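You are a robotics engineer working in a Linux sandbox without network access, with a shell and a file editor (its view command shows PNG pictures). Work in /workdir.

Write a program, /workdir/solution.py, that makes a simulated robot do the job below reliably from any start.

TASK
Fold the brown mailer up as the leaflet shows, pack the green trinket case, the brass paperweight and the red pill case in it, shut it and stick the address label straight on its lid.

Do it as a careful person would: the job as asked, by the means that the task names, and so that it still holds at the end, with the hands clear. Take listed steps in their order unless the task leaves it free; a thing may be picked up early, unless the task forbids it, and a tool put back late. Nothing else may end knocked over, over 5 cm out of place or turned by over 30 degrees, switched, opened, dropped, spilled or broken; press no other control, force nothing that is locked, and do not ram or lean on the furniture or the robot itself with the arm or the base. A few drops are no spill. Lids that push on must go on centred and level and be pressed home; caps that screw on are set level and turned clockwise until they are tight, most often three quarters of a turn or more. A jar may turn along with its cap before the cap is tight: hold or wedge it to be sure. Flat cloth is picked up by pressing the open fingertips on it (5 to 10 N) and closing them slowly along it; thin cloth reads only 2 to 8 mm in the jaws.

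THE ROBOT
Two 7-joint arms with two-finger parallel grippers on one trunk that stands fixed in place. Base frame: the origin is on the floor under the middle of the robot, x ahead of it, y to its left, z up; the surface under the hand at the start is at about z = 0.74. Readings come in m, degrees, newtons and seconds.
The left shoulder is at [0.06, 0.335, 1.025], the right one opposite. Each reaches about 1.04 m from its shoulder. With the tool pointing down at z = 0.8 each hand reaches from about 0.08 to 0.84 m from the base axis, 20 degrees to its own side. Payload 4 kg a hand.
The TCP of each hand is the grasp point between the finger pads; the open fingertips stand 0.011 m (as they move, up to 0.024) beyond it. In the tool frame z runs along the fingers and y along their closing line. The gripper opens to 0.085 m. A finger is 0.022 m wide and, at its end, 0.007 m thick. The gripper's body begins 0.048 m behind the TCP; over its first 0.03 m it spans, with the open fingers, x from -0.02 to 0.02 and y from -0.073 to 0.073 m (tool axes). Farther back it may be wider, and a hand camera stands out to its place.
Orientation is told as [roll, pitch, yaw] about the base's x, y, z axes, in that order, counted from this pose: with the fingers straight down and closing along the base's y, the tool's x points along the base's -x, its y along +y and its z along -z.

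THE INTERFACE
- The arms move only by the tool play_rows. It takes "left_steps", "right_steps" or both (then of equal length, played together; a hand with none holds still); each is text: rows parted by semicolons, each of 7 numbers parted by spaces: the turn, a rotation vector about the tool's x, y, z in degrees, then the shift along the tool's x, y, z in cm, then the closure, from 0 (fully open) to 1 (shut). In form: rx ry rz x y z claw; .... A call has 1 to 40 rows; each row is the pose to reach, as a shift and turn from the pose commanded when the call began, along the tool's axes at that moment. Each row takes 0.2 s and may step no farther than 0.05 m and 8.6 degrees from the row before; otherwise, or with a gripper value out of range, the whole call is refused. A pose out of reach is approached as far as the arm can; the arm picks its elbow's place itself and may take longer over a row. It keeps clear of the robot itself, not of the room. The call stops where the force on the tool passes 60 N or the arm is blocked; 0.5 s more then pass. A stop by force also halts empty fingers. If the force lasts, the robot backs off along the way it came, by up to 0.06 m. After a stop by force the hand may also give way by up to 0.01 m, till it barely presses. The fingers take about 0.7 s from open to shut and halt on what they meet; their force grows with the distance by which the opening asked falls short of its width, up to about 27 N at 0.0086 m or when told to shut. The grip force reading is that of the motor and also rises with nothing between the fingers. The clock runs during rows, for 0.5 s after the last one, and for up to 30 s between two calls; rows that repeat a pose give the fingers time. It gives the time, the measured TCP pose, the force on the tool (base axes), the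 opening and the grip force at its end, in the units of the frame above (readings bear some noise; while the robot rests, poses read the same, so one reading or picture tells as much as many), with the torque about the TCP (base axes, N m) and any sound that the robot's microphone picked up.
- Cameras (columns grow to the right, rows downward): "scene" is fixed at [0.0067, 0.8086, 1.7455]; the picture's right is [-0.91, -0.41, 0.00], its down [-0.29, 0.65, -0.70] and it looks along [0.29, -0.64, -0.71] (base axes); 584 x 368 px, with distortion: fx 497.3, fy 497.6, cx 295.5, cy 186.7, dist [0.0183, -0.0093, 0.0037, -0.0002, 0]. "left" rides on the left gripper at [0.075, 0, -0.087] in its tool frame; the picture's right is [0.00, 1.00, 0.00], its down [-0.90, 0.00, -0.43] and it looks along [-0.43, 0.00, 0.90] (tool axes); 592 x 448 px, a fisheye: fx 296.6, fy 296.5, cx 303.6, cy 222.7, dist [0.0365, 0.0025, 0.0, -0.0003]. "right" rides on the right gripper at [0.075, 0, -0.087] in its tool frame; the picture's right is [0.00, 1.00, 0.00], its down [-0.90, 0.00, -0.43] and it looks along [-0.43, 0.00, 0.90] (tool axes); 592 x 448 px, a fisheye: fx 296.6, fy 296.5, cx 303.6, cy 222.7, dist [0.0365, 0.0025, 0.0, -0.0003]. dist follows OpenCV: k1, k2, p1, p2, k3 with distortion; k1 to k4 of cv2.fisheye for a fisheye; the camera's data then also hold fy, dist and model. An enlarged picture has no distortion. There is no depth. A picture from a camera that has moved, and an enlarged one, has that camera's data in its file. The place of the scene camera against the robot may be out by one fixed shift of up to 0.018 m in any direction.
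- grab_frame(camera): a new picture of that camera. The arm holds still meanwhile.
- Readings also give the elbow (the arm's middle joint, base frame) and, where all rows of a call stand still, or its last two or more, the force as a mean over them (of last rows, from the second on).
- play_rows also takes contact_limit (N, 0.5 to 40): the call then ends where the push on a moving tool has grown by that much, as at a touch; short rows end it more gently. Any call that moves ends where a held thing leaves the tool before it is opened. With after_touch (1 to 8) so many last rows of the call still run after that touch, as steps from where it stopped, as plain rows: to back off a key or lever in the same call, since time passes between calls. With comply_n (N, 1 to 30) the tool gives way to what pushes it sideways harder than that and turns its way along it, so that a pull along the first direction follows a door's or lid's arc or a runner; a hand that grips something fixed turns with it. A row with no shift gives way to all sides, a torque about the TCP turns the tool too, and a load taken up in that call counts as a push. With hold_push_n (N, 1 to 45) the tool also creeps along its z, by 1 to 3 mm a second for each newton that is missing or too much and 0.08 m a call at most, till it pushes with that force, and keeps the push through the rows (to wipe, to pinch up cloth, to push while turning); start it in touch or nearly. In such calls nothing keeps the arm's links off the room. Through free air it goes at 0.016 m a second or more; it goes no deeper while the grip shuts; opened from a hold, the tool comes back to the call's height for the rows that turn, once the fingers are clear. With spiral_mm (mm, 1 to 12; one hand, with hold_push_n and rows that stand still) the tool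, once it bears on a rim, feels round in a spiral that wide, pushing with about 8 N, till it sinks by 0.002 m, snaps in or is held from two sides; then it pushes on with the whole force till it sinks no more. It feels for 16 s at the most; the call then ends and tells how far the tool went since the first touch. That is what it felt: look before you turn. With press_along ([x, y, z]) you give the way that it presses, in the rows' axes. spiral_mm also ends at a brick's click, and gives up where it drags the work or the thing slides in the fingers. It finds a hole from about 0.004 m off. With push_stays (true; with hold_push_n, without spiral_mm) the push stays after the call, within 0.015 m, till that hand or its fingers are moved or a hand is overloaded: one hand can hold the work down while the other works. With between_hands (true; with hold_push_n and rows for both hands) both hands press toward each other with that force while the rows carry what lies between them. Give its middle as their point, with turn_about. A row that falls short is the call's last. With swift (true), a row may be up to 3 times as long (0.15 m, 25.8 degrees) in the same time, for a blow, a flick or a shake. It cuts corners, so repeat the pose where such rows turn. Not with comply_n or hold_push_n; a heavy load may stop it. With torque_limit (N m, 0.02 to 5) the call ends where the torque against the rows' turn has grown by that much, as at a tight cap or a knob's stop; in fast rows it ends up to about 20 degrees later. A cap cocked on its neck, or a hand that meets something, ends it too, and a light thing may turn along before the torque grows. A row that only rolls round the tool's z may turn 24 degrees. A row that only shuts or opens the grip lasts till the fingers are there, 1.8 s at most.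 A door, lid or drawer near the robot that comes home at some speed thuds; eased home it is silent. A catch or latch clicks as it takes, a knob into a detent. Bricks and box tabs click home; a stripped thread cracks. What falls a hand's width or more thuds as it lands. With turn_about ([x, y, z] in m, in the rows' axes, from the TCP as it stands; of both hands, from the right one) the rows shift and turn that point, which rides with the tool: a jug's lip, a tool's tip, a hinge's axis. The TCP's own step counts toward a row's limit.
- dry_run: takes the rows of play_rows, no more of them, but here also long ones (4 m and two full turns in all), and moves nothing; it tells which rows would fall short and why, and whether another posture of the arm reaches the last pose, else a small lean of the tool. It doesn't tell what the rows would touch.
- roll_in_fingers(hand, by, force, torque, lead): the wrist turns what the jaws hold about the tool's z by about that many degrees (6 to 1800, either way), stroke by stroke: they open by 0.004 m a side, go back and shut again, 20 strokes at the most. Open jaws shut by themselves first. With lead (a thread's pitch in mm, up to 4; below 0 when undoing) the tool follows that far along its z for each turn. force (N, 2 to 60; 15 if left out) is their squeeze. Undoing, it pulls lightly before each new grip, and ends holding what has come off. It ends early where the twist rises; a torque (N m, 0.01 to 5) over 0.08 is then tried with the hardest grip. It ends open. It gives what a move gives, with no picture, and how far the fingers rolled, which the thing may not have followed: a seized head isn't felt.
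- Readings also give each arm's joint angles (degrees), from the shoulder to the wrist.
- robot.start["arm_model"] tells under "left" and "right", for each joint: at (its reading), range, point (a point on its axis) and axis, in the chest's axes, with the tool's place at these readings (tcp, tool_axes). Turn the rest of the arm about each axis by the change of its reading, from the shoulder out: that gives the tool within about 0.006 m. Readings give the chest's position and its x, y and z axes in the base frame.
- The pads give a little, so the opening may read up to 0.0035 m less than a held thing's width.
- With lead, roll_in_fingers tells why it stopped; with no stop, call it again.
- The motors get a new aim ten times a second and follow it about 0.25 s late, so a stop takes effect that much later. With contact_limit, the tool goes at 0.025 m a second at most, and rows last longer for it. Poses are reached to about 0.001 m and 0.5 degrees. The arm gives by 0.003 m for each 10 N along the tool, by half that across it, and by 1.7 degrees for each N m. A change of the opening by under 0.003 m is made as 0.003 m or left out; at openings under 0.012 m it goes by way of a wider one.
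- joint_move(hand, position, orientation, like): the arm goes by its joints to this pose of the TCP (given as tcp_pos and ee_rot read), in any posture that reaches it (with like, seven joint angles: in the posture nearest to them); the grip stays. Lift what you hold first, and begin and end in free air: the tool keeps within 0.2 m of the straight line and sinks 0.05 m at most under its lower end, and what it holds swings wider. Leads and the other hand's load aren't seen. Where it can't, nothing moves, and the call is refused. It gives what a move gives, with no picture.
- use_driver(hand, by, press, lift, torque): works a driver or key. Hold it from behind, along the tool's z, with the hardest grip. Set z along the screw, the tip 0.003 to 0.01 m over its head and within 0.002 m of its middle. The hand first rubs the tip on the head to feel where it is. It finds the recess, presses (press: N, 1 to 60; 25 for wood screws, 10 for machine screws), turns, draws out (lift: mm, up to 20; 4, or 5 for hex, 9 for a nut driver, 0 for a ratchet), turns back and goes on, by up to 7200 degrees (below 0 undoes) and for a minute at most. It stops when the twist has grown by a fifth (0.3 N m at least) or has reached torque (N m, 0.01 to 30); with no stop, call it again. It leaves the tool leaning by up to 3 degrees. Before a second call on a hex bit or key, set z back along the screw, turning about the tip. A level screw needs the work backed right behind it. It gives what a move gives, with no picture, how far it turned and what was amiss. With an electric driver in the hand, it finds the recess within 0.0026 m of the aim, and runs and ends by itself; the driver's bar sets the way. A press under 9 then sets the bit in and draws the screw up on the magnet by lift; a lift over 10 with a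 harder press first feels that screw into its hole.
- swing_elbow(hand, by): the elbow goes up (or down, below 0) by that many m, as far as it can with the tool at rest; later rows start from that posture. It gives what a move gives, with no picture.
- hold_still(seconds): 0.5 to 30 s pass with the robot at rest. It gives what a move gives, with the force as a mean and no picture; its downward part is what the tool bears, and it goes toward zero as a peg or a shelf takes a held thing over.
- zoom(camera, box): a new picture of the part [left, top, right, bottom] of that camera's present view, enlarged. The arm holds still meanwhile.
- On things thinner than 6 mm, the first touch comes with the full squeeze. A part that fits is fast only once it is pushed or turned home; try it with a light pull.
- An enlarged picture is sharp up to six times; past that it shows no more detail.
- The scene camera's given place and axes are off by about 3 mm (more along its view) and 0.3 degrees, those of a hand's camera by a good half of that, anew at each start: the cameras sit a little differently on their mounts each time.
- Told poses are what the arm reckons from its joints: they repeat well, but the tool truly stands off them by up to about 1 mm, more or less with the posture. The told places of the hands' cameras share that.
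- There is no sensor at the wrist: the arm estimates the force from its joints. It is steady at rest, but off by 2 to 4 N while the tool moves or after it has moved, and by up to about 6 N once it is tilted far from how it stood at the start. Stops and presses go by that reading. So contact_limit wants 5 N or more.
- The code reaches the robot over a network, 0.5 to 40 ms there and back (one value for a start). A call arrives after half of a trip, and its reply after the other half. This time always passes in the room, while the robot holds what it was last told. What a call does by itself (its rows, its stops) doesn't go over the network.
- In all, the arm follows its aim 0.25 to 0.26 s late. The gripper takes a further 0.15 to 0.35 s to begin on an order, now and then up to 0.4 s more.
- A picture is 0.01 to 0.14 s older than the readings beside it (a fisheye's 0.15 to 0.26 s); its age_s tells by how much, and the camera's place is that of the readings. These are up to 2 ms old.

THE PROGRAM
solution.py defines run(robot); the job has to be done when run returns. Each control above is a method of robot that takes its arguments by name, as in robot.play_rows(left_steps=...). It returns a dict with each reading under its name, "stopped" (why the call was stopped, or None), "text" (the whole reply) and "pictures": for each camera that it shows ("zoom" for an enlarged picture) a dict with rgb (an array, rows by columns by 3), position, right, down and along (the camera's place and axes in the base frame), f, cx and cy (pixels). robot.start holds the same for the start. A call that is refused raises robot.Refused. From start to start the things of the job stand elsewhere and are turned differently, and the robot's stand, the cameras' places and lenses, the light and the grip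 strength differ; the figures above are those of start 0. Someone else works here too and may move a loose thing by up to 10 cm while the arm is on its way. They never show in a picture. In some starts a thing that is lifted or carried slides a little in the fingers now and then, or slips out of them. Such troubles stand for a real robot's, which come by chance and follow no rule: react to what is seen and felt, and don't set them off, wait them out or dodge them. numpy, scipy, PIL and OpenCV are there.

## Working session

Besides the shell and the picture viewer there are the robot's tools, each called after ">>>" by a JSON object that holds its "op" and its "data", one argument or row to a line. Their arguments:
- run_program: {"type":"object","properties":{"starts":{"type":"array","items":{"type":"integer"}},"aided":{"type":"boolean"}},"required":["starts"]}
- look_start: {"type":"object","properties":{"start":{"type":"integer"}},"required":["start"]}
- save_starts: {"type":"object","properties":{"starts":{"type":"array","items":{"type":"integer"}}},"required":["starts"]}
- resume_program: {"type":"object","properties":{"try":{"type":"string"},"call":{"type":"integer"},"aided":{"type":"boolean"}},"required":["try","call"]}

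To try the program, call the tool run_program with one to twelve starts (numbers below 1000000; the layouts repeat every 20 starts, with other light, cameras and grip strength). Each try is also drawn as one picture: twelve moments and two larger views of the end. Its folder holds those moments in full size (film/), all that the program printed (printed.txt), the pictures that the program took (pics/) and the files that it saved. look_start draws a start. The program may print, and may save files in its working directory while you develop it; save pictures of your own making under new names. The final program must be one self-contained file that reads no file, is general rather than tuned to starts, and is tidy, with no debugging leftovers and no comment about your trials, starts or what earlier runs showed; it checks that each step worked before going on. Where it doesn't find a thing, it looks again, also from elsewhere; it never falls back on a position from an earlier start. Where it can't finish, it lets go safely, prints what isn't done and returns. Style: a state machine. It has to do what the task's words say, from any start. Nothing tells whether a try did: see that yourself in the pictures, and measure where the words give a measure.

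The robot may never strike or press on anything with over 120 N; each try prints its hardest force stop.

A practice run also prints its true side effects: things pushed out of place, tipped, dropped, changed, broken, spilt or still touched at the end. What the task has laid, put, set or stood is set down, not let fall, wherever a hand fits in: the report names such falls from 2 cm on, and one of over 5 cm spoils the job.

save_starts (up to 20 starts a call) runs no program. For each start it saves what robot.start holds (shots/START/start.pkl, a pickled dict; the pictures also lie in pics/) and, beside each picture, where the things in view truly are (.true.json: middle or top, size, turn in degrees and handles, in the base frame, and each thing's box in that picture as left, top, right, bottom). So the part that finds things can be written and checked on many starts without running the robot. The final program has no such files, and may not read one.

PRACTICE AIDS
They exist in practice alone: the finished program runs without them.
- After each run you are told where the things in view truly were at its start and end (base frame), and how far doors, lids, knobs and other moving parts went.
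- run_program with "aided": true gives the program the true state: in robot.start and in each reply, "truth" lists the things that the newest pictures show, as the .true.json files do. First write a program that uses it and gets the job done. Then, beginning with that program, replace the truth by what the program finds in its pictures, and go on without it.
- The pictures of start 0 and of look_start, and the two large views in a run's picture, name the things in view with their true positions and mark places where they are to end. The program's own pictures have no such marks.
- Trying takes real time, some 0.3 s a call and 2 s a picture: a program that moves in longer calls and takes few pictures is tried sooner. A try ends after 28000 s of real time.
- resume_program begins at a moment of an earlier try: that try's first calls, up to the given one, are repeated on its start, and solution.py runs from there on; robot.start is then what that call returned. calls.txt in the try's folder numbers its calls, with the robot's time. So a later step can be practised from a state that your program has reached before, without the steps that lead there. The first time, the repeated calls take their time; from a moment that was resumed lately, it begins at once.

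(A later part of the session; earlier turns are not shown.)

```bash
cd /workdir; sed -n 305,520p dev/job.py
```

```text
        spot = self.table.parking(frame, self.others(name).values(), self.places)
        home = spot - SHOULDER["right"]
        place = Frame(spot, math.degrees(math.atan2(home[1], home[0])) - 115)
        held = item_grip(tilt).opened(ITEM_SIZE[name][0] - 12)
        self.world_move({"right": frame.pose(held).moved(28 * Z)}, 120, carrying=True)
        self.world_travel({"right": place.pose(held).moved(28 * Z)}, 180, carrying=True)
        self.world_move({"right": place.pose(held).moved(7 * Z)}, 100, carrying=True)
        self.world_move({"right": self.set_down(name, place.pose(held)).moved(75 * Z)})
        self.items[name] = place

    def clear_items(self):
        """Sets aside the items that lie where the mailer is going to be."""
        waiting = [n for n in ITEM_SIZE if n not in self.packed]
        for name in waiting:
            if name not in self.items:
                self.seek_item(name)
        for name in sorted(waiting, key=lambda n: self.items[n].origin[1]):
            if room_for_items(self.places, self.items[name].origin)[0] < 42:
                self.world_travel({"left": Pose(vec(480, 260, TABLE + 270), turn(Z, 15) @ TOOL_DOWN)})
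                self.set_aside(name)

    # Holding the mailer

    def press_down(self, hand, spot, force):
        self.move({hand: spot.moved(4 * Z)}, 160)
        self.move({hand: spot.moved(-(2.5 + force / 2.1) * Z)}, 25)
        self.watch(8)

    def hold_floor(self, side):
        if self.holder != side:
            self.leave_floor()
            spot = touching(vec(side * 28, -12, CARD / 2), Z, leaning(side, 12))
            self.approach({HAND_OF[side]: spot.moved(95 * Z), HAND_OF[-side]: self.ready(-side)})
            self.press_down(HAND_OF[side], spot, 20)
            self.holder = side

    def leave_floor(self):
        if self.holder:
            side, self.holder = self.holder, None
            spot = self.now(HAND_OF[side])
            self.move({HAND_OF[side]: [Pose(vec(*spot.tip[:2], 100), spot.axes), self.ready(side)]}, 200)

    def carry_along(self, goal, poses):
        """Moves the hands as if they were fixed to the mailer while it goes to `goal`."""
        self.world_move({h: [f.pose(p) for f in between(self.box, goal, 4)[1:]] for h, p in poses.items()}, 80, spin=20)
        self.mailer.update(x=goal.origin[0], y=goal.origin[1], yaw=goal.yaw)
        self.box = goal

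    def slide_flat(self, goal):
        """Two shut fingers in opposite inner corners of the outline take the blank along between them."""
        def corners(gap, height):
            return {hand: Pose(vec(side * (163.5 + gap), side * (65 + gap), height),
                               turn(X, 3 * side - 3) @ aim(-Z, -side * X))
                    for side, hand in HAND_OF.items()}

        self.approach(corners(5, 110))
        self.move(corners(5, 30))
        self.watch(8)
        self.move(corners(5, 5), 80)
        self.move(corners(5, 0), 13)
        self.move(corners(0.8, 0), 30)
        self.carry_along(goal, corners(0.8, 0))
        self.move({h: [p, p.moved(110 * Z)] for h, p in corners(5, 2).items()})

    def slide_raised(self, goal):
        """The right hand takes the mailer along by its front wall."""
        grip = Pose(vec(28, -HALF_DEPTH, 36), aim(-Z, -X), 34)
        self.leave_floor()
        self.approach({"right": grip.moved(85 * Z), "left": self.ready(-1).moved(vec(-45, 0, 50))})
        self.move({"right": [grip, grip.opened(0), grip.opened(0)]}, 120)
        if not 0.8 < self.arms.width("right") < 6:
            raise Trouble("the front wall is not in the fingers")
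        self.carry_along(goal, {"right": grip.opened(0), "left": self.now("left")})
        self.move({"right": [grip, grip, grip.moved(85 * Z)]}, 120)

    def make_room(self, stage):
        places = [self.box]
        for later in list(STAGES)[list(STAGES).index(stage):]:
            places.append(self.table.workplace(places[-1], later))
            if places[-1] is None:
                raise Trouble("there is no room to work in")
        self.places = between(self.box, places[1], 4) + places[2:]
        self.clear_items()
        for _ in range(3):
            if np.linalg.norm(places[1].origin - self.box.origin) < 9 and abs(wrap(places[1].yaw - self.box.yaw)) < 3:
                return
            if self.mailer["front wall"] < 8:
                self.slide_flat(places[1])
            elif self.mailer["front wall"] > 75:
                self.slide_raised(places[1])
            else:
                return
            self.look()
        raise Trouble("the mailer does not slide")

    # Folding

    def lift_edge(self, hand, hinge, outward, length, axes, bites, angle, brace=0.0):
        """Presses an upright finger against the edge of a flat panel and carries the edge up by friction.

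        `bites` tells how far the finger is sent into the edge at the start and at the end of the way.
        """
        def at(degrees, gap, lift=0.0):
            out, up = length * cos(degrees) + 7 + gap, (length - 4) * sin(degrees) - 2.2 + lift
            return Pose(hinge + outward * out + Z * up, axes)

        self.move({hand: at(0, 7, 6)}, 180)
        self.move({hand: at(0, 7)}, 11)
        holder = HANDS[hand == "left"]
        held = self.now(holder)
        self.move({hand: at(0, -bites[0]), holder: held.moved(brace * outward)}, 35)
        more = np.clip(0.6 * bites[0] - self.arms.lag(hand) @ self.box.axes @ outward, 0, 4)
        shares = np.linspace(0 if more > 1 else 1 / 6, 1, 6)
        self.move({hand: [at(angle * k, -np.interp(k, (0, 1), bites) - more) for k in shares]}, 100)
        self.move({hand: [at(0, 8, length * sin(angle) - 2), at(0, 30, 77)], holder: held}, 120)

    def set_crease(self, paths):
        """Holds a crease folded too far, since card springs back."""
        self.move(paths, 50)
        self.arms.wait(SETTING_TIME + 1)

    def front_wall(self):
        spot = Pose(vec(8, 50, CARD), leaning(-1, 12, Y))
        edge, upright = aim(-Z, -X), leaning(1, 0)
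        self.travel({"left": Pose(vec(-110, 60, 150), aim(-Z, X)), "right": Pose(vec(130, -100, 150), aim(-Z, -X - Y))})
        self.approach({"left": spot.moved(80 * Z), "right": Pose(vec(22, -140, 90), edge)})
        self.press_down("left", spot, 30)
        if self.mailer["front wall"] < 15:
            self.expect({"front wall": 24})
            self.lift_edge("right", vec(22, -HALF_DEPTH, 0), -Y, WALL, edge, (12, 10), 62, 4)
            self.watch()
            self.require("front wall", 15)

        def at(angle, radius, lean):
            foot, up, out = wall_axes(-1, angle)
            return touching(foot + 35 * X + up * radius, out, leaning(1, lean))

        carry = [Pose(vec(35, -HALF_DEPTH - WALL * cos(a) - 12, WALL * sin(a) - 14), upright) for a in (20, 35, 50, 65)]
        self.expect({"front wall": 92, "left front ear": -35, "right front ear": -35})
        self.move({"right": [Pose(vec(35, -135, 30), upright), Pose(vec(35, -130, 5), upright)] + carry
                   + [at(90, 42, 10), at(115, 46, 20), at(137, 49, 20)]}, 110)
        self.set_crease({"right": at(158, 48, 20).moved(-9 * Z)})
        self.move({"right": [at(137, 49, 20), at(110, 46, 20), at(75, 46, 20),
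                             Pose(vec(150, -110, 110), upright), self.ready(1)]}, 160)
        self.move({"left": [spot.moved(25 * Z), Pose(vec(-60, 70, 110), leaning(-1, 15, X + Y))]}, 160)
        self.travel({"left": self.ready(-1)})
        self.look()
        self.require("front wall", 80)

    def lift_wing(self):
        """Raises the lid's right wing, which is the handle for the back wall."""
        if self.mailer["right wing"] > 20 or self.mailer["back wall"] > 15:
            return
        spot = touching(vec(-10, WING_MIDDLE - 15, CARD / 2), Z, leaning(-1, 30))
        self.approach({"left": spot.moved(75 * Z), "right": Pose(vec(175, WING_MIDDLE, 80), leaning(1, 0))})
        self.press_down("left", spot, 20)
        self.expect({"right wing": 32})
        self.lift_edge("right", vec(WING_HINGE, WING_MIDDLE, 0), X, WING_END - WING_HINGE, leaning(1, 0), (8, 4), 65)
        self.move({"left": spot.moved(90 * Z)}, 160)
        self.look()
        self.require("right wing", 18)

    def back_wall(self):
        spot = touching(vec(-83, -18, CARD / 2), Z, leaning(-1, 45))
        foot, start = wall_axes(1, 0)[0], self.mailer["back wall"]

        def holding(angle, bend, opening=0.0):
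            grip = vec(WING_HINGE + 29 * cos(bend), WING_MIDDLE + 1, CARD / 2 + 29 * sin(bend))
            return Pose(grip, leaning(1, 90 - bend, Y), opening).turned(foot, X, angle)

        def rising(*angles):
            return [holding(a, 40 - 0.45 * a) for a in angles if a > start]

        wide = holding(start, 40 - 0.45 * start, 32)
        self.approach({"left": spot.moved(80 * Z), "right": wide.back(65)})
        self.press_down("left", spot, 22)
        self.move({"right": [wide, wide.opened(0), wide.opened(0)]}, 100)
        if not 0.8 < self.arms.width("right") < 6:
            raise Trouble("the wing is not in the fingers")
        self.expect({"back wall": 86, "lid": 0, "right wing": 0, "left back ear": -25, "right back ear": -25})
        self.move({"right": rising(20, 40, 60, 80, 104)}, 110)
        clear = spot.moved(5 * Z).back(115)
        self.move({"left": [spot.moved(5 * Z), clear]}, 180)

        def at(angle, press=0.0):
            foot, up, out = wall_axes(1, angle)
            return touching(foot - 10 * X - 6 * Y + up * 47, out, leaning(-1, 15, Z), press)

        above = at(137).moved(vec(0, 10, 90))
        self.move({"right": rising(120, 137),
                   "left": [Pose(vec(-165, 20, 120), leaning(-1, 35, Z - Y)),
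                            Pose(vec(-150, 50, 140), leaning(-1, 25, Z))]}, 110)
        self.move({"left": [above, at(137, -6)]}, 160)
        self.set_crease({"left": at(159).moved(-11 * Z), "right": holding(152, -28)})
        self.move({"left": [at(137, -3), above], "right": [holding(137, -22)]}, 120)
        self.move({"left": Pose(vec(-175, 40, 130), leaning(-1, 30, Z))}, 200)
        free = holding(90, -3, 20)
        easing = [holding(120, -12), holding(104, -6), holding(90, -3)]
        self.move({"right": easing + [free, free, free.back(45), free.back(75)],
                   "left": [Pose(vec(-175, 10, 110), leaning(-1, 35, Z - Y)), self.ready(-1)]}, 140)
        self.travel({"right": self.ready(1).moved(25 * X)})
        self.look()
        self.require("back wall", 77)

    def fold_ear(self, side, end):
        """The finger sinks all the way, so that its drag keeps the wall upright."""
        hand = HAND_OF[side]
        foot, up, out = wall_axes(end, 90)

        def at(angle, height, press=0.0):
            along = side * X * cos(angle) - out * sin(angle)
            normal = side * X * sin(angle) + out * cos(angle)
            return touching(foot + side * EAR_HINGE * X + up * height + along * 36, normal, leaning(side, 44), press)

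        behind = Pose(vec(side * 124, end * 118, 30), leaning(side, 44))
        self.expect({"%s %s ear" % (hand, END_OF[end]): 86})
```

>>> {"op": "run_program", "data": {
  "starts": [154,156,177,178,179,182,184,192,193,194,195,196]
}}

```text
start 154: the program ran to its end; ended at 792 s after 457 calls; force stops 0; side effects: none; picture: runs/059_start154/film.png
truly, at the start (base frame, m): brown mailer middle [0.45, 0.023, 0.741], turned -109.0 degrees; green trinket case middle [0.466, -0.235, 0.748], turned -173.0 degrees; brown mailer inside top [0.453, 0.022, 0.743], turned -109.0 degrees; brass paperweight middle [0.539, -0.324, 0.748], turned 31.0 degrees; red pill case middle [0.718, -0.2, 0.749], turned 92.0 degrees; address label middle [0.635, 0.259, 0.815], turned -77.0 degrees; brown mailer left back ear middle [0.569, 0.114, 0.741], turned to 0.0 degrees (shut 90.0, open 0.0); brown mailer left outer wall middle [0.492, 0.149, 0.741], turned to -0.0 degrees (shut 90.0, open 0.0); brown mailer left wall top middle [0.502, 0.179, 0.741], turned to 0.0 degrees (shut 90.0, open 0.0); brown mailer right inner wall middle [0.386, -0.163, 0.741], turned to 0.0 degrees (shut 90.0, open 0.0); brown mailer right back ear middle [0.489, -0.122, 0.741], turned to 0.0 degrees (shut 90.0, open 0.0); brown mailer left inner wall middle [0.513, 0.209, 0.741], turned to 0.0 degrees (shut 90.0, open 0.0); brown mailer right wall top middle [0.397, -0.133, 0.741], turned to 0.0 degrees (shut 90.0, open 0.0); brown mailer right lid wing middle [0.575, -0.139, 0.741], turned to 0.0 degrees (shut 90.0, open 0.0); brown mailer back wall middle [0.531, -0.004, 0.741], turned to -0.0 degrees (shut 90.0, open 0.0); brown mailer left lid wing middle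 [0.647, 0.076, 0.741], turned to 0.0 degrees (shut 90.0, open 0.0)
truly, at the end (base frame, m): brown mailer middle [0.515, -0.094, 0.741], turned -88.0 degrees; address label middle [0.517, -0.113, 0.799], turned -87.0 degrees; brown mailer right wall top middle [0.519, -0.194, 0.799], turned to 91.3 degrees (shut 90.0, open 0.0); brown mailer lid middle [0.516, -0.094, 0.797], turned to 91.5 degrees (shut 90.0, open 0.0); brown mailer right lid wing middle [0.52, -0.184, 0.776], turned to 96.3 degrees (shut 90.0, open 0.0); brown mailer left wall top middle [0.511, 0.006, 0.8], turned to 87.5 degrees (shut 90.0, open 0.0); brown mailer right inner wall middle [0.519, -0.19, 0.771], turned to 88.0 degrees (shut 90.0, open 0.0); brown mailer right outer wall middle [0.52, -0.197, 0.771], turned to 89.5 degrees (shut 90.0, open 0.0); brown mailer back wall middle [0.571, -0.092, 0.771], turned to 90.9 degrees (shut 90.0, open 0.0); brown mailer left outer wall middle [0.511, 0.009, 0.771], turned to 89.5 degrees (shut 90.0, open 0.0); brown mailer left lid wing middle [0.512, -0.004, 0.776], turned to 95.5 degrees (shut 90.0, open 0.0); brown mailer left inner wall middle [0.511, 0.002, 0.771], turned to 91.8 degrees (shut 90.0, open 0.0); brown mailer tuck flap middle [0.461, -0.096, 0.769], turned to 88.1 degrees (shut 90.0, open 0.0); brown mailer front wall middle [0.458, -0.096, 0.77], turned to 89.4 degrees (shut 90.0, open 0.0); label dispenser middle [0.707, 0.276, 0.782], turned -77.0 degrees; mailer leaflet middle [0.911, -0.045, 0.873], turned -79.0 degrees
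truly, parts that move: brown mailer left back ear turns from 90 (shut) to 0 (open) degrees: 0 at the start, -40.1 to 150.9 on the way, 89.5 at the end; brown mailer left outer wall turns from 90 (shut) to 0 (open) degrees: -0 at the start, -0.1 to 90.5 on the way, 89.5 at the end; brown mailer left wall top turns from 90 (shut) to 0 (open) degrees: 0 at the start, 0 to 91.2 on the way, 87.5 at the end; brown mailer right inner wall turns from 90 (shut) to 0 (open) degrees: 0 at the start, 0 to 126.5 on the way, 88 at the end; brown mailer right back ear turns from 90 (shut) to 0 (open) degrees: 0 at the start, -40.1 to 151.2 on the way, 89.5 at the end; brown mailer left inner wall turns from 90 (shut) to 0 (open) degrees: 0 at the start, 0 to 126.9 on the way, 91.8 at the end; brown mailer right wall top turns from 90 (shut) to 0 (open) degrees: 0 at the start, 0 to 94.2 on the way, 91.3 at the end; brown mailer right lid wing turns from 90 (shut) to 0 (open) degrees: 0 at the start, -26.7 to 167.1 on the way, 96.3 at the end
Could not lay the blank out: a move ended early (stopped in row 8 (right hand): the held thing left the tool; the commanded pose is now the measured one).
The mailer is packed and shut; the label lies 0.4 degrees askew.

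start 156: the program ran to its end; ended at 815 s after 464 calls; force stops 0; side effects: none; picture: runs/059_start156/film.png
truly, at the start (base frame, m): brown mailer middle [0.486, -0.059, 0.741], turned -73.0 degrees; green trinket case middle [0.631, -0.354, 0.748], turned -19.0 degrees; brown mailer inside top [0.49, -0.058, 0.743], turned -73.0 degrees; brass paperweight middle [0.518, -0.333, 0.748], turned -115.0 degrees; red pill case middle [0.417, -0.387, 0.749], turned -171.0 degrees; address label middle [0.563, 0.251, 0.815], turned -73.0 degrees; brown mailer left front ear middle [0.369, 0.035, 0.741], turned to -0.0 degrees (shut 90.0, open 0.0); brown mailer left outer wall middle [0.447, 0.067, 0.741], turned to -0.0 degrees (shut 90.0, open 0.0); brown mailer left wall top middle [0.437, 0.098, 0.741], turned to 0.0 degrees (shut 90.0, open 0.0); brown mailer left inner wall middle [0.428, 0.129, 0.741], turned to 0.0 degrees (shut 90.0, open 0.0); brown mailer right inner wall middle [0.544, -0.247, 0.741], turned to 0.0 degrees (shut 90.0, open 0.0); brown mailer front wall middle [0.404, -0.084, 0.741], turned to 0.0 degrees (shut 90.0, open 0.0); brown mailer right wall top middle [0.535, -0.217, 0.741], turned to 0.0 degrees (shut 90.0, open 0.0); brown mailer left back ear middle [0.529, 0.085, 0.741], turned to 0.0 degrees (shut 90.0, open 0.0); brown mailer right front ear middle [0.442, -0.203, 0.741], turned to -0.0 degrees (shut 90.0, open 0.0); brown mailer right outer wall middle [0.525, -0.186, 0.741], turned to -0.0 degrees (shut 90.0, open 0.0)
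truly, at the end (base frame, m): brown mailer middle [0.524, -0.071, 0.741], turned -87.0 degrees; address label middle [0.529, -0.089, 0.799], turned -86.0 degrees; brown mailer right wall top middle [0.529, -0.171, 0.799], turned to 91.0 degrees (shut 90.0, open 0.0); brown mailer lid middle [0.525, -0.071, 0.797], turned to 91.5 degrees (shut 90.0, open 0.0); brown mailer right lid wing middle [0.529, -0.161, 0.776], turned to 95.8 degrees (shut 90.0, open 0.0); brown mailer left wall top middle [0.519, 0.029, 0.8], turned to 90.2 degrees (shut 90.0, open 0.0); brown mailer right inner wall middle [0.529, -0.167, 0.771], turned to 88.3 degrees (shut 90.0, open 0.0); brown mailer right outer wall middle [0.529, -0.174, 0.771], turned to 89.5 degrees (shut 90.0, open 0.0); brown mailer left outer wall middle [0.519, 0.033, 0.771], turned to 89.5 degrees (shut 90.0, open 0.0); brown mailer back wall middle [0.58, -0.068, 0.771], turned to 90.9 degrees (shut 90.0, open 0.0); brown mailer left lid wing middle [0.52, 0.019, 0.776], turned to 95.8 degrees (shut 90.0, open 0.0); brown mailer left inner wall middle [0.52, 0.025, 0.771], turned to 89.1 degrees (shut 90.0, open 0.0); brown mailer tuck flap middle [0.471, -0.073, 0.769], turned to 88.0 degrees (shut 90.0, open 0.0); brown mailer front wall middle [0.467, -0.074, 0.77], turned to 89.4 degrees (shut 90.0, open 0.0); label dispenser middle [0.634, 0.273, 0.782], turned -73.0 degrees; mailer leaflet middle [0.913, -0.034, 0.873], turned -78.0 degrees
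truly, parts that move: brown mailer left front ear turns from 90 (shut) to 0 (open) degrees: -0 at the start, -73.5 to 149.1 on the way, 89.5 at the end; brown mailer left outer wall turns from 90 (shut) to 0 (open) degrees: -0 at the start, -0.1 to 90.5 on the way, 89.5 at the end; brown mailer left wall top turns from 90 (shut) to 0 (open) degrees: 0 at the start, 0 to 93.8 on the way, 90.2 at the end; brown mailer left inner wall turns from 90 (shut) to 0 (open) degrees: 0 at the start, 0 to 128 on the way, 89.1 at the end; brown mailer right inner wall turns from 90 (shut) to 0 (open) degrees: 0 at the start, 0 to 128 on the way, 88.3 at the end; brown mailer front wall turns from 90 (shut) to 0 (open) degrees: 0 at the start, 0 to 159.5 on the way, 89.4 at the end; brown mailer right wall top turns from 90 (shut) to 0 (open) degrees: 0 at the start, 0 to 92.8 on the way, 91 at the end; brown mailer left back ear turns from 90 (shut) to 0 (open) degrees: 0 at the start, -42.8 to 147.7 on the way, 89.5 at the end
Could not lay the blank out: the brass paperweight is not in the fingers.
The mailer is packed and shut; the label lies 1.2 degrees askew.

start 177: the program ran to its end; ended at 785 s after 447 calls; force stops 0; side effects: none; picture: runs/059_start177/film.png
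truly, at the start (base frame, m): brown mailer middle [0.465, -0.03, 0.741], turned -80.0 degrees; green trinket case middle [0.428, -0.293, 0.748], turned 168.0 degrees; brown mailer inside top [0.469, -0.03, 0.743], turned -80.0 degrees; brass paperweight middle [0.451, -0.436, 0.748], turned 36.0 degrees; red pill case middle [0.613, -0.27, 0.749], turned -16.0 degrees; address label middle [0.355, 0.284, 0.815], turned -108.0 degrees; brown mailer right inner wall middle [0.5, -0.224, 0.741], turned to 0.0 degrees (shut 90.0, open 0.0); brown mailer back wall middle [0.549, -0.015, 0.741], turned to -0.0 degrees (shut 90.0, open 0.0); brown mailer right wall top middle [0.494, -0.193, 0.741], turned to 0.0 degrees (shut 90.0, open 0.0); brown mailer left back ear middle [0.526, 0.107, 0.741], turned to 0.0 degrees (shut 90.0, open 0.0); brown mailer lid middle [0.632, -0.001, 0.741], turned to -0.0 degrees (shut 90.0, open 0.0); brown mailer left lid wing middle [0.613, 0.111, 0.741], turned to 0.0 degrees (shut 90.0, open 0.0); brown mailer left outer wall middle [0.442, 0.1, 0.741], turned to -0.0 degrees (shut 90.0, open 0.0); brown mailer right outer wall middle [0.488, -0.161, 0.741], turned to -0.0 degrees (shut 90.0, open 0.0); brown mailer left wall top middle [0.436, 0.132, 0.741], turned to 0.0 degrees (shut 90.0, open 0.0); brown mailer right front ear middle [0.404, -0.168, 0.741], turned to -0.0 degrees (shut 90.0, open 0.0)
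truly, at the end (base frame, m): brown mailer middle [0.523, -0.069, 0.741], turned -87.0 degrees; address label middle [0.527, -0.087, 0.799], turned -85.0 degrees; brown mailer right wall top middle [0.529, -0.169, 0.799], turned to 90.9 degrees (shut 90.0, open 0.0); brown mailer lid middle [0.524, -0.069, 0.797], turned to 91.5 degrees (shut 90.0, open 0.0); brown mailer right lid wing middle [0.529, -0.159, 0.776], turned to 96.0 degrees (shut 90.0, open 0.0); brown mailer left wall top middle [0.517, 0.031, 0.8], turned to 90.1 degrees (shut 90.0, open 0.0); brown mailer right inner wall middle [0.529, -0.165, 0.771], turned to 88.4 degrees (shut 90.0, open 0.0); brown mailer right outer wall middle [0.529, -0.172, 0.771], turned to 89.5 degrees (shut 90.0, open 0.0); brown mailer left outer wall middle [0.517, 0.034, 0.771], turned to 89.5 degrees (shut 90.0, open 0.0); brown mailer back wall middle [0.579, -0.066, 0.771], turned to 90.9 degrees (shut 90.0, open 0.0); brown mailer left lid wing middle [0.519, 0.02, 0.776], turned to 97.1 degrees (shut 90.0, open 0.0); brown mailer left inner wall middle [0.518, 0.027, 0.771], turned to 89.2 degrees (shut 90.0, open 0.0); brown mailer tuck flap middle [0.47, -0.072, 0.769], turned to 88.0 degrees (shut 90.0, open 0.0); brown mailer front wall middle [0.467, -0.072, 0.77], turned to 89.4 degrees (shut 90.0, open 0.0); label dispenser middle [0.426, 0.261, 0.782], turned -108.0 degrees; mailer leaflet middle [0.897, -0.076, 0.873], turned -104.0 degrees
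truly, parts that move: brown mailer right inner wall turns from 90 (shut) to 0 (open) degrees: 0 at the start, 0 to 128.3 on the way, 88.4 at the end; brown mailer back wall turns from 90 (shut) to 0 (open) degrees: -0 at the start, -0 to 151.7 on the way, 90.9 at the end; brown mailer right wall top turns from 90 (shut) to 0 (open) degrees: 0 at the start, 0 to 93.2 on the way, 90.9 at the end; brown mailer left back ear turns from 90 (shut) to 0 (open) degrees: 0 at the start, -42.3 to 148.7 on the way, 89.5 at the end; brown mailer lid turns from 90 (shut) to 0 (open) degrees: -0 at the start, -17.1 to 91.5 on the way, 91.5 at the end; brown mailer left lid wing turns from 90 (shut) to 0 (open) degrees: 0 at the start, 0 to 166.7 on the way, 97.1 at the end; brown mailer left outer wall turns from 90 (shut) to 0 (open) degrees: -0 at the start, -0.1 to 90.5 on the way, 89.5 at the end; brown mailer right outer wall turns from 90 (shut) to 0 (open) degrees: -0 at the start, -0 to 90.5 on the way, 89.5 at the end
The mailer is packed and shut; the label lies 1.7 degrees askew.

start 178: the program ran to its end; ended at 746 s after 436 calls; force stops 0; side effects: none; picture: runs/059_start178/film.png
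truly, at the start (base frame, m): brown mailer middle [0.475, 0.024, 0.741], turned -68.0 degrees; green trinket case middle [0.379, -0.287, 0.748], turned -149.0 degrees; brown mailer inside top [0.479, 0.026, 0.743], turned -68.0 degrees; brass paperweight middle [0.534, -0.294, 0.748], turned -129.0 degrees; red pill case middle [0.712, -0.218, 0.749], turned 133.0 degrees; address label middle [0.646, 0.291, 0.815], turned -83.0 degrees; brown mailer left back ear middle [0.506, 0.172, 0.741], turned to 0.0 degrees (shut 90.0, open 0.0); brown mailer left lid wing middle [0.59, 0.193, 0.741], turned to 0.0 degrees (shut 90.0, open 0.0); brown mailer left outer wall middle [0.425, 0.147, 0.741], turned to -0.0 degrees (shut 90.0, open 0.0); brown mailer left wall top middle [0.413, 0.177, 0.741], turned to 0.0 degrees (shut 90.0, open 0.0); brown mailer left inner wall middle [0.401, 0.206, 0.741], turned to 0.0 degrees (shut 90.0, open 0.0); brown mailer back wall middle [0.555, 0.057, 0.741], turned to -0.0 degrees (shut 90.0, open 0.0); brown mailer lid middle [0.632, 0.088, 0.741], turned to -0.0 degrees (shut 90.0, open 0.0); brown mailer left front ear middle [0.35, 0.108, 0.741], turned to -0.0 degrees (shut 90.0, open 0.0); brown mailer right inner wall middle [0.55, -0.158, 0.741], turned to 0.0 degrees (shut 90.0, open 0.0); label dispenser middle [0.719, 0.3, 0.782], turned -83.0 degrees
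truly, at the end (base frame, m): brown mailer middle [0.513, -0.092, 0.741], turned -87.0 degrees; address label middle [0.516, -0.11, 0.799], turned -87.0 degrees; brown mailer right wall top middle [0.518, -0.192, 0.799], turned to 90.8 degrees (shut 90.0, open 0.0); brown mailer lid middle [0.514, -0.092, 0.797], turned to 91.5 degrees (shut 90.0, open 0.0); brown mailer right lid wing middle [0.518, -0.182, 0.776], turned to 95.8 degrees (shut 90.0, open 0.0); brown mailer left wall top middle [0.508, 0.008, 0.8], turned to 88.2 degrees (shut 90.0, open 0.0); brown mailer right inner wall middle [0.518, -0.188, 0.771], turned to 88.5 degrees (shut 90.0, open 0.0); brown mailer right outer wall middle [0.518, -0.195, 0.771], turned to 89.5 degrees (shut 90.0, open 0.0); brown mailer back wall middle [0.569, -0.089, 0.771], turned to 90.9 degrees (shut 90.0, open 0.0); brown mailer left outer wall middle [0.508, 0.011, 0.771], turned to 89.5 degrees (shut 90.0, open 0.0); brown mailer left lid wing middle [0.509, -0.002, 0.776], turned to 96.1 degrees (shut 90.0, open 0.0); brown mailer left inner wall middle [0.508, 0.004, 0.771], turned to 91.1 degrees (shut 90.0, open 0.0); brown mailer tuck flap middle [0.459, -0.095, 0.769], turned to 88.1 degrees (shut 90.0, open 0.0); brown mailer front wall middle [0.456, -0.095, 0.77], turned to 89.4 degrees (shut 90.0, open 0.0); label dispenser middle [0.719, 0.3, 0.782], turned -83.0 degrees
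truly, parts that move: brown mailer left back ear turns from 90 (shut) to 0 (open) degrees: 0 at the start, -40.6 to 149.6 on the way, 89.5 at the end; brown mailer left lid wing turns from 90 (shut) to 0 (open) degrees: 0 at the start, 0 to 169 on the way, 96.1 at the end; brown mailer left outer wall turns from 90 (shut) to 0 (open) degrees: -0 at the start, -0.1 to 90.5 on the way, 89.5 at the end; brown mailer left wall top turns from 90 (shut) to 0 (open) degrees: 0 at the start, 0 to 90.8 on the way, 88.2 at the end; brown mailer left inner wall turns from 90 (shut) to 0 (open) degrees: 0 at the start, 0 to 128 on the way, 91.1 at the end; brown mailer back wall turns from 90 (shut) to 0 (open) degrees: -0 at the start, -0 to 151.3 on the way, 90.9 at the end; brown mailer lid turns from 90 (shut) to 0 (open) degrees: -0 at the start, -17.8 to 91.5 on the way, 91.5 at the end; brown mailer left front ear turns from 90 (shut) to 0 (open) degrees: -0 at the start, -75.3 to 150.7 on the way, 89.5 at the end
The mailer is packed and shut; the label lies 0.9 degrees askew.

start 179: the program ran to its end; ended at 799 s after 461 calls; force stops 0; side effects: none; picture: runs/059_start179/film.png
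truly, at the start (base frame, m): brown mailer middle [0.436, -0.073, 0.741], turned -59.0 degrees; green trinket case middle [0.565, -0.316, 0.748], turned 148.0 degrees; brown mailer inside top [0.44, -0.071, 0.743], turned -59.0 degrees; brass paperweight middle [0.483, -0.383, 0.748], turned -82.0 degrees; red pill case middle [0.585, -0.408, 0.749], turned -179.0 degrees; address label middle [0.495, 0.23, 0.815], turned -105.0 degrees; brown mailer right inner wall middle [0.538, -0.241, 0.741], turned to 0.0 degrees (shut 90.0, open 0.0); brown mailer right front ear middle [0.429, -0.223, 0.741], turned to -0.0 degrees (shut 90.0, open 0.0); brown mailer right wall top middle [0.522, -0.214, 0.741], turned to 0.0 degrees (shut 90.0, open 0.0); brown mailer left back ear middle [0.444, 0.077, 0.741], turned to 0.0 degrees (shut 90.0, open 0.0); brown mailer right outer wall middle [0.505, -0.186, 0.741], turned to -0.0 degrees (shut 90.0, open 0.0); brown mailer left lid wing middle [0.524, 0.112, 0.741], turned to 0.0 degrees (shut 90.0, open 0.0); label dispenser middle [0.567, 0.21, 0.782], turned -105.0 degrees; brown mailer left outer wall middle [0.368, 0.041, 0.741], turned to -0.0 degrees (shut 90.0, open 0.0); brown mailer left wall top middle [0.351, 0.068, 0.741], turned to 0.0 degrees (shut 90.0, open 0.0); brown mailer left inner wall middle [0.335, 0.095, 0.741], turned to 0.0 degrees (shut 90.0, open 0.0)
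truly, at the end (base frame, m): brown mailer middle [0.523, -0.072, 0.741], turned -86.0 degrees; address label middle [0.526, -0.091, 0.799], turned -86.0 degrees; brown mailer right wall top middle [0.529, -0.172, 0.799], turned to 91.2 degrees (shut 90.0, open 0.0); brown mailer lid middle [0.524, -0.072, 0.797], turned to 91.5 degrees (shut 90.0, open 0.0); brown mailer right lid wing middle [0.529, -0.162, 0.776], turned to 95.9 degrees (shut 90.0, open 0.0); brown mailer left wall top middle [0.517, 0.028, 0.8], turned to 87.1 degrees (shut 90.0, open 0.0); brown mailer right inner wall middle [0.529, -0.168, 0.771], turned to 88.1 degrees (shut 90.0, open 0.0); brown mailer right outer wall middle [0.53, -0.176, 0.771], turned to 89.5 degrees (shut 90.0, open 0.0); brown mailer left outer wall middle [0.517, 0.031, 0.771], turned to 89.5 degrees (shut 90.0, open 0.0); brown mailer left lid wing middle [0.518, 0.017, 0.776], turned to 98.2 degrees (shut 90.0, open 0.0); brown mailer back wall middle [0.579, -0.069, 0.771], turned to 90.9 degrees (shut 90.0, open 0.0); brown mailer left inner wall middle [0.517, 0.024, 0.771], turned to 92.2 degrees (shut 90.0, open 0.0); brown mailer tuck flap middle [0.47, -0.076, 0.769], turned to 88.0 degrees (shut 90.0, open 0.0); brown mailer front wall middle [0.466, -0.076, 0.77], turned to 89.4 degrees (shut 90.0, open 0.0); label dispenser middle [0.567, 0.21, 0.782], turned -105.0 degrees; mailer leaflet middle [0.856, -0.098, 0.873], turned -98.0 degrees
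truly, parts that move: brown mailer right inner wall turns from 90 (shut) to 0 (open) degrees: 0 at the start, 0 to 127.8 on the way, 88.1 at the end; brown mailer right front ear turns from 90 (shut) to 0 (open) degrees: -0 at the start, -75 to 149.3 on the way, 89.5 at the end; brown mailer right wall top turns from 90 (shut) to 0 (open) degrees: 0 at the start, 0 to 93.9 on the way, 91.2 at the end; brown mailer left back ear turns from 90 (shut) to 0 (open) degrees: 0 at the start, -41.7 to 149.5 on the way, 89.5 at the end; brown mailer right outer wall turns from 90 (shut) to 0 (open) degrees: -0 at the start, -0.1 to 90.5 on the way, 89.5 at the end; brown mailer left lid wing turns from 90 (shut) to 0 (open) degrees: 0 at the start, 0 to 169.4 on the way, 98.2 at the end; brown mailer left outer wall turns from 90 (shut) to 0 (open) degrees: -0 at the start, -0.1 to 90.5 on the way, 89.5 at the end; brown mailer left wall top turns from 90 (shut) to 0 (open) degrees: 0 at the start, -0.1 to 90.7 on the way, 87.1 at the end
The mailer is packed and shut; the label lies 0.4 degrees askew.

start 182: the program ran to its end; ended at 815 s after 458 calls; force stops 0; side effects: none; picture: runs/059_start182/film.png
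truly, at the start (base frame, m): brown mailer middle [0.436, 0.076, 0.741], turned -61.0 degrees; green trinket case middle [0.383, -0.179, 0.748], turned 96.0 degrees; brown mailer inside top [0.439, 0.078, 0.743], turned -61.0 degrees; brass paperweight middle [0.556, -0.254, 0.748], turned 69.0 degrees; red pill case middle [0.648, -0.172, 0.749], turned -112.0 degrees; address label middle [0.35, 0.4, 0.815], turned -94.0 degrees; brown mailer left lid wing middle [0.528, 0.259, 0.741], turned to 0.0 degrees (shut 90.0, open 0.0); brown mailer left back ear middle [0.448, 0.226, 0.741], turned to 0.0 degrees (shut 90.0, open 0.0); brown mailer back wall middle [0.51, 0.118, 0.741], turned to -0.0 degrees (shut 90.0, open 0.0); brown mailer lid middle [0.583, 0.16, 0.741], turned to -0.0 degrees (shut 90.0, open 0.0); brown mailer left outer wall middle [0.37, 0.192, 0.741], turned to -0.0 degrees (shut 90.0, open 0.0); brown mailer tuck flap middle [0.653, 0.199, 0.741], turned to -0.0 degrees (shut 90.0, open 0.0); brown mailer left wall top middle [0.355, 0.22, 0.741], turned to 0.0 degrees (shut 90.0, open 0.0); label dispenser middle [0.424, 0.395, 0.782], turned -94.0 degrees; brown mailer left inner wall middle [0.339, 0.248, 0.741], turned to 0.0 degrees (shut 90.0, open 0.0); brown mailer right lid wing middle [0.64, 0.061, 0.741], turned to 0.0 degrees (shut 90.0, open 0.0)
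truly, at the end (base frame, m): brown mailer middle [0.515, -0.091, 0.741], turned -88.0 degrees; address label middle [0.516, -0.11, 0.799], turned -87.0 degrees; brown mailer right wall top middle [0.519, -0.191, 0.799], turned to 91.5 degrees (shut 90.0, open 0.0); brown mailer lid middle [0.515, -0.091, 0.797], turned to 91.5 degrees (shut 90.0, open 0.0); brown mailer right lid wing middle [0.519, -0.18, 0.776], turned to 96.3 degrees (shut 90.0, open 0.0); brown mailer left wall top middle [0.51, 0.009, 0.8], turned to 89.3 degrees (shut 90.0, open 0.0); brown mailer right inner wall middle [0.518, -0.187, 0.771], turned to 87.8 degrees (shut 90.0, open 0.0); brown mailer right outer wall middle [0.519, -0.194, 0.771], turned to 89.5 degrees (shut 90.0, open 0.0); brown mailer left outer wall middle [0.51, 0.013, 0.771], turned to 89.5 degrees (shut 90.0, open 0.0); brown mailer left lid wing middle [0.512, -0.001, 0.776], turned to 95.9 degrees (shut 90.0, open 0.0); brown mailer back wall middle [0.571, -0.088, 0.771], turned to 90.9 degrees (shut 90.0, open 0.0); brown mailer left inner wall middle [0.511, 0.006, 0.771], turned to 90.0 degrees (shut 90.0, open 0.0); brown mailer tuck flap middle [0.461, -0.093, 0.769], turned to 88.0 degrees (shut 90.0, open 0.0); brown mailer front wall middle [0.458, -0.093, 0.77], turned to 89.4 degrees (shut 90.0, open 0.0); label dispenser middle [0.424, 0.395, 0.782], turned -94.0 degrees; mailer leaflet middle [0.876, 0.097, 0.873], turned -100.0 degrees
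truly, parts that move: brown mailer left lid wing turns from 90 (shut) to 0 (open) degrees: 0 at the start, 0 to 167.1 on the way, 95.9 at the end; brown mailer left back ear turns from 90 (shut) to 0 (open) degrees: 0 at the start, -40.9 to 150.8 on the way, 89.5 at the end; brown mailer back wall turns from 90 (shut) to 0 (open) degrees: -0 at the start, -0 to 151.4 on the way, 90.9 at the end; brown mailer lid turns from 90 (shut) to 0 (open) degrees: -0 at the start, -18.1 to 91.5 on the way, 91.5 at the end; brown mailer left outer wall turns from 90 (shut) to 0 (open) degrees: -0 at the start, -0.1 to 90.5 on the way, 89.5 at the end; brown mailer tuck flap turns from 90 (shut) to 0 (open) degrees: -0 at the start, -1.2 to 118.1 on the way, 88 at the end; brown mailer left wall top turns from 90 (shut) to 0 (open) degrees: 0 at the start, 0 to 91.9 on the way, 89.3 at the end; brown mailer left inner wall turns from 90 (shut) to 0 (open) degrees: 0 at the start, 0 to 126.7 on the way, 90 at the end
Could not lay the blank out: a move ended early (stopped in row 5 (right hand): the held thing left the tool; the commanded pose is now the measured one).
The mailer is packed and shut; the label lies 0.6 degrees askew.

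start 184: the program ran to its end; ended at 754 s after 436 calls; force stops 0; side effects: none; picture: runs/059_start184/film.png
truly, at the start (base frame, m): brown mailer middle [0.432, 0.124, 0.741], turned -81.0 degrees; green trinket case middle [0.651, -0.071, 0.748], turned -139.0 degrees; brown mailer inside top [0.436, 0.125, 0.743], turned -81.0 degrees; brass paperweight middle [0.337, -0.184, 0.748], turned -6.0 degrees; red pill case middle [0.502, -0.138, 0.749], turned -131.0 degrees; address label middle [0.354, 0.39, 0.815], turned -62.0 degrees; brown mailer right inner wall middle [0.464, -0.07, 0.741], turned to 0.0 degrees (shut 90.0, open 0.0); brown mailer right wall top middle [0.459, -0.038, 0.741], turned to 0.0 degrees (shut 90.0, open 0.0); brown mailer left outer wall middle [0.41, 0.255, 0.741], turned to -0.0 degrees (shut 90.0, open 0.0); brown mailer left wall top middle [0.404, 0.287, 0.741], turned to 0.0 degrees (shut 90.0, open 0.0); brown mailer left front ear middle [0.328, 0.234, 0.741], turned to -0.0 degrees (shut 90.0, open 0.0); brown mailer left back ear middle [0.494, 0.261, 0.741], turned to 0.0 degrees (shut 90.0, open 0.0); brown mailer front wall middle [0.347, 0.11, 0.741], turned to 0.0 degrees (shut 90.0, open 0.0); brown mailer right outer wall middle [0.453, -0.006, 0.741], turned to -0.0 degrees (shut 90.0, open 0.0); brown mailer back wall middle [0.516, 0.138, 0.741], turned to -0.0 degrees (shut 90.0, open 0.0); brown mailer left inner wall middle [0.399, 0.318, 0.741], turned to 0.0 degrees (shut 90.0, open 0.0)
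truly, at the end (base frame, m): address label middle [0.517, -0.114, 0.799], turned -87.0 degrees; brown mailer lid middle [0.515, -0.093, 0.797], turned to 91.5 degrees (shut 90.0, open 0.0); brown mailer left wall top middle [0.51, 0.007, 0.8], turned to 90.0 degrees (shut 90.0, open 0.0); brown mailer right wall top middle [0.519, -0.193, 0.799], turned to 91.6 degrees (shut 90.0, open 0.0); brown mailer left lid wing middle [0.511, -0.004, 0.776], turned to 98.3 degrees (shut 90.0, open 0.0); brown mailer back wall middle [0.57, -0.09, 0.771], turned to 90.9 degrees (shut 90.0, open 0.0); brown mailer left inner wall middle [0.51, 0.003, 0.771], turned to 89.3 degrees (shut 90.0, open 0.0); brown mailer left outer wall middle [0.509, 0.011, 0.771], turned to 89.5 degrees (shut 90.0, open 0.0); brown mailer tuck flap middle [0.461, -0.095, 0.769], turned to 88.0 degrees (shut 90.0, open 0.0); brown mailer front wall middle [0.458, -0.096, 0.77], turned to 89.4 degrees (shut 90.0, open 0.0); brown mailer right outer wall middle [0.519, -0.196, 0.771], turned to 89.5 degrees (shut 90.0, open 0.0); brown mailer right lid wing middle [0.519, -0.182, 0.776], turned to 97.0 degrees (shut 90.0, open 0.0); brown mailer right inner wall middle [0.519, -0.189, 0.771], turned to 87.7 degrees (shut 90.0, open 0.0); mailer leaflet middle [0.859, 0.07, 0.873], turned -91.0 degrees
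truly, parts that move: brown mailer right inner wall turns from 90 (shut) to 0 (open) degrees: 0 at the start, 0 to 128.1 on the way, 87.7 at the end; brown mailer right wall top turns from 90 (shut) to 0 (open) degrees: 0 at the start, 0 to 93.5 on the way, 91.6 at the end; brown mailer left outer wall turns from 90 (shut) to 0 (open) degrees: -0 at the start, -0.1 to 90.5 on the way, 89.5 at the end; brown mailer left wall top turns from 90 (shut) to 0 (open) degrees: 0 at the start, 0 to 92.6 on the way, 90 at the end; brown mailer left front ear turns from 90 (shut) to 0 (open) degrees: -0 at the start, -73.8 to 151 on the way, 89.5 at the end; brown mailer left back ear turns from 90 (shut) to 0 (open) degrees: 0 at the start, -41.3 to 148.6 on the way, 89.5 at the end; brown mailer front wall turns from 90 (shut) to 0 (open) degrees: 0 at the start, 0 to 159.6 on the way, 89.4 at the end; brown mailer right outer wall turns from 90 (shut) to 0 (open) degrees: -0 at the start, -0 to 90.5 on the way, 89.5 at the end
The mailer is packed and shut; the label lies -0.5 degrees askew.

start 192: the program ran to its end; ended at 836 s after 482 calls; force stops 0; side effects: none; picture: runs/059_start192/film.png
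truly, at the start (base frame, m): brown mailer middle [0.473, -0.004, 0.741], turned -103.0 degrees; green trinket case middle [0.748, -0.225, 0.748], turned 125.0 degrees; brown mailer inside top [0.477, -0.005, 0.743], turned -103.0 degrees; brass paperweight middle [0.552, -0.42, 0.748], turned 144.0 degrees; red pill case middle [0.379, -0.263, 0.749], turned 3.0 degrees; address label middle [0.642, 0.205, 0.815], turned -120.0 degrees; brown mailer front wall middle [0.39, 0.016, 0.741], turned to 0.0 degrees (shut 90.0, open 0.0); brown mailer left outer wall middle [0.503, 0.125, 0.741], turned to -0.0 degrees (shut 90.0, open 0.0); brown mailer left front ear middle [0.42, 0.137, 0.741], turned to -0.0 degrees (shut 90.0, open 0.0); brown mailer left wall top middle [0.511, 0.157, 0.741], turned to 0.0 degrees (shut 90.0, open 0.0); brown mailer back wall middle [0.556, -0.024, 0.741], turned to -0.0 degrees (shut 90.0, open 0.0); brown mailer left back ear middle [0.583, 0.098, 0.741], turned to 0.0 degrees (shut 90.0, open 0.0); brown mailer left inner wall middle [0.518, 0.187, 0.741], turned to 0.0 degrees (shut 90.0, open 0.0); brown mailer right front ear middle [0.362, -0.106, 0.741], turned to -0.0 degrees (shut 90.0, open 0.0); brown mailer right outer wall middle [0.442, -0.133, 0.741], turned to -0.0 degrees (shut 90.0, open 0.0); brown mailer right inner wall middle [0.428, -0.195, 0.741], turned to 0.0 degrees (shut 90.0, open 0.0)
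truly, at the end (base frame, m): brown mailer middle [0.523, -0.073, 0.741], turned -86.0 degrees; address label middle [0.527, -0.09, 0.799], turned -86.0 degrees; brown mailer right wall top middle [0.53, -0.173, 0.799], turned to 91.7 degrees (shut 90.0, open 0.0); brown mailer lid middle [0.524, -0.073, 0.797], turned to 91.5 degrees (shut 90.0, open 0.0); brown mailer right lid wing middle [0.53, -0.162, 0.776], turned to 96.6 degrees (shut 90.0, open 0.0); brown mailer left wall top middle [0.517, 0.027, 0.8], turned to 89.5 degrees (shut 90.0, open 0.0); brown mailer right inner wall middle [0.53, -0.169, 0.771], turned to 87.6 degrees (shut 90.0, open 0.0); brown mailer right outer wall middle [0.53, -0.176, 0.771], turned to 89.5 degrees (shut 90.0, open 0.0); brown mailer back wall middle [0.579, -0.069, 0.771], turned to 90.9 degrees (shut 90.0, open 0.0); brown mailer left outer wall middle [0.517, 0.031, 0.771], turned to 89.5 degrees (shut 90.0, open 0.0); brown mailer left lid wing middle [0.518, 0.017, 0.776], turned to 96.6 degrees (shut 90.0, open 0.0); brown mailer left inner wall middle [0.517, 0.024, 0.771], turned to 89.8 degrees (shut 90.0, open 0.0); brown mailer tuck flap middle [0.47, -0.076, 0.769], turned to 88.1 degrees (shut 90.0, open 0.0); brown mailer front wall middle [0.467, -0.076, 0.77], turned to 89.4 degrees (shut 90.0, open 0.0); label dispenser middle [0.707, 0.168, 0.782], turned -120.0 degrees
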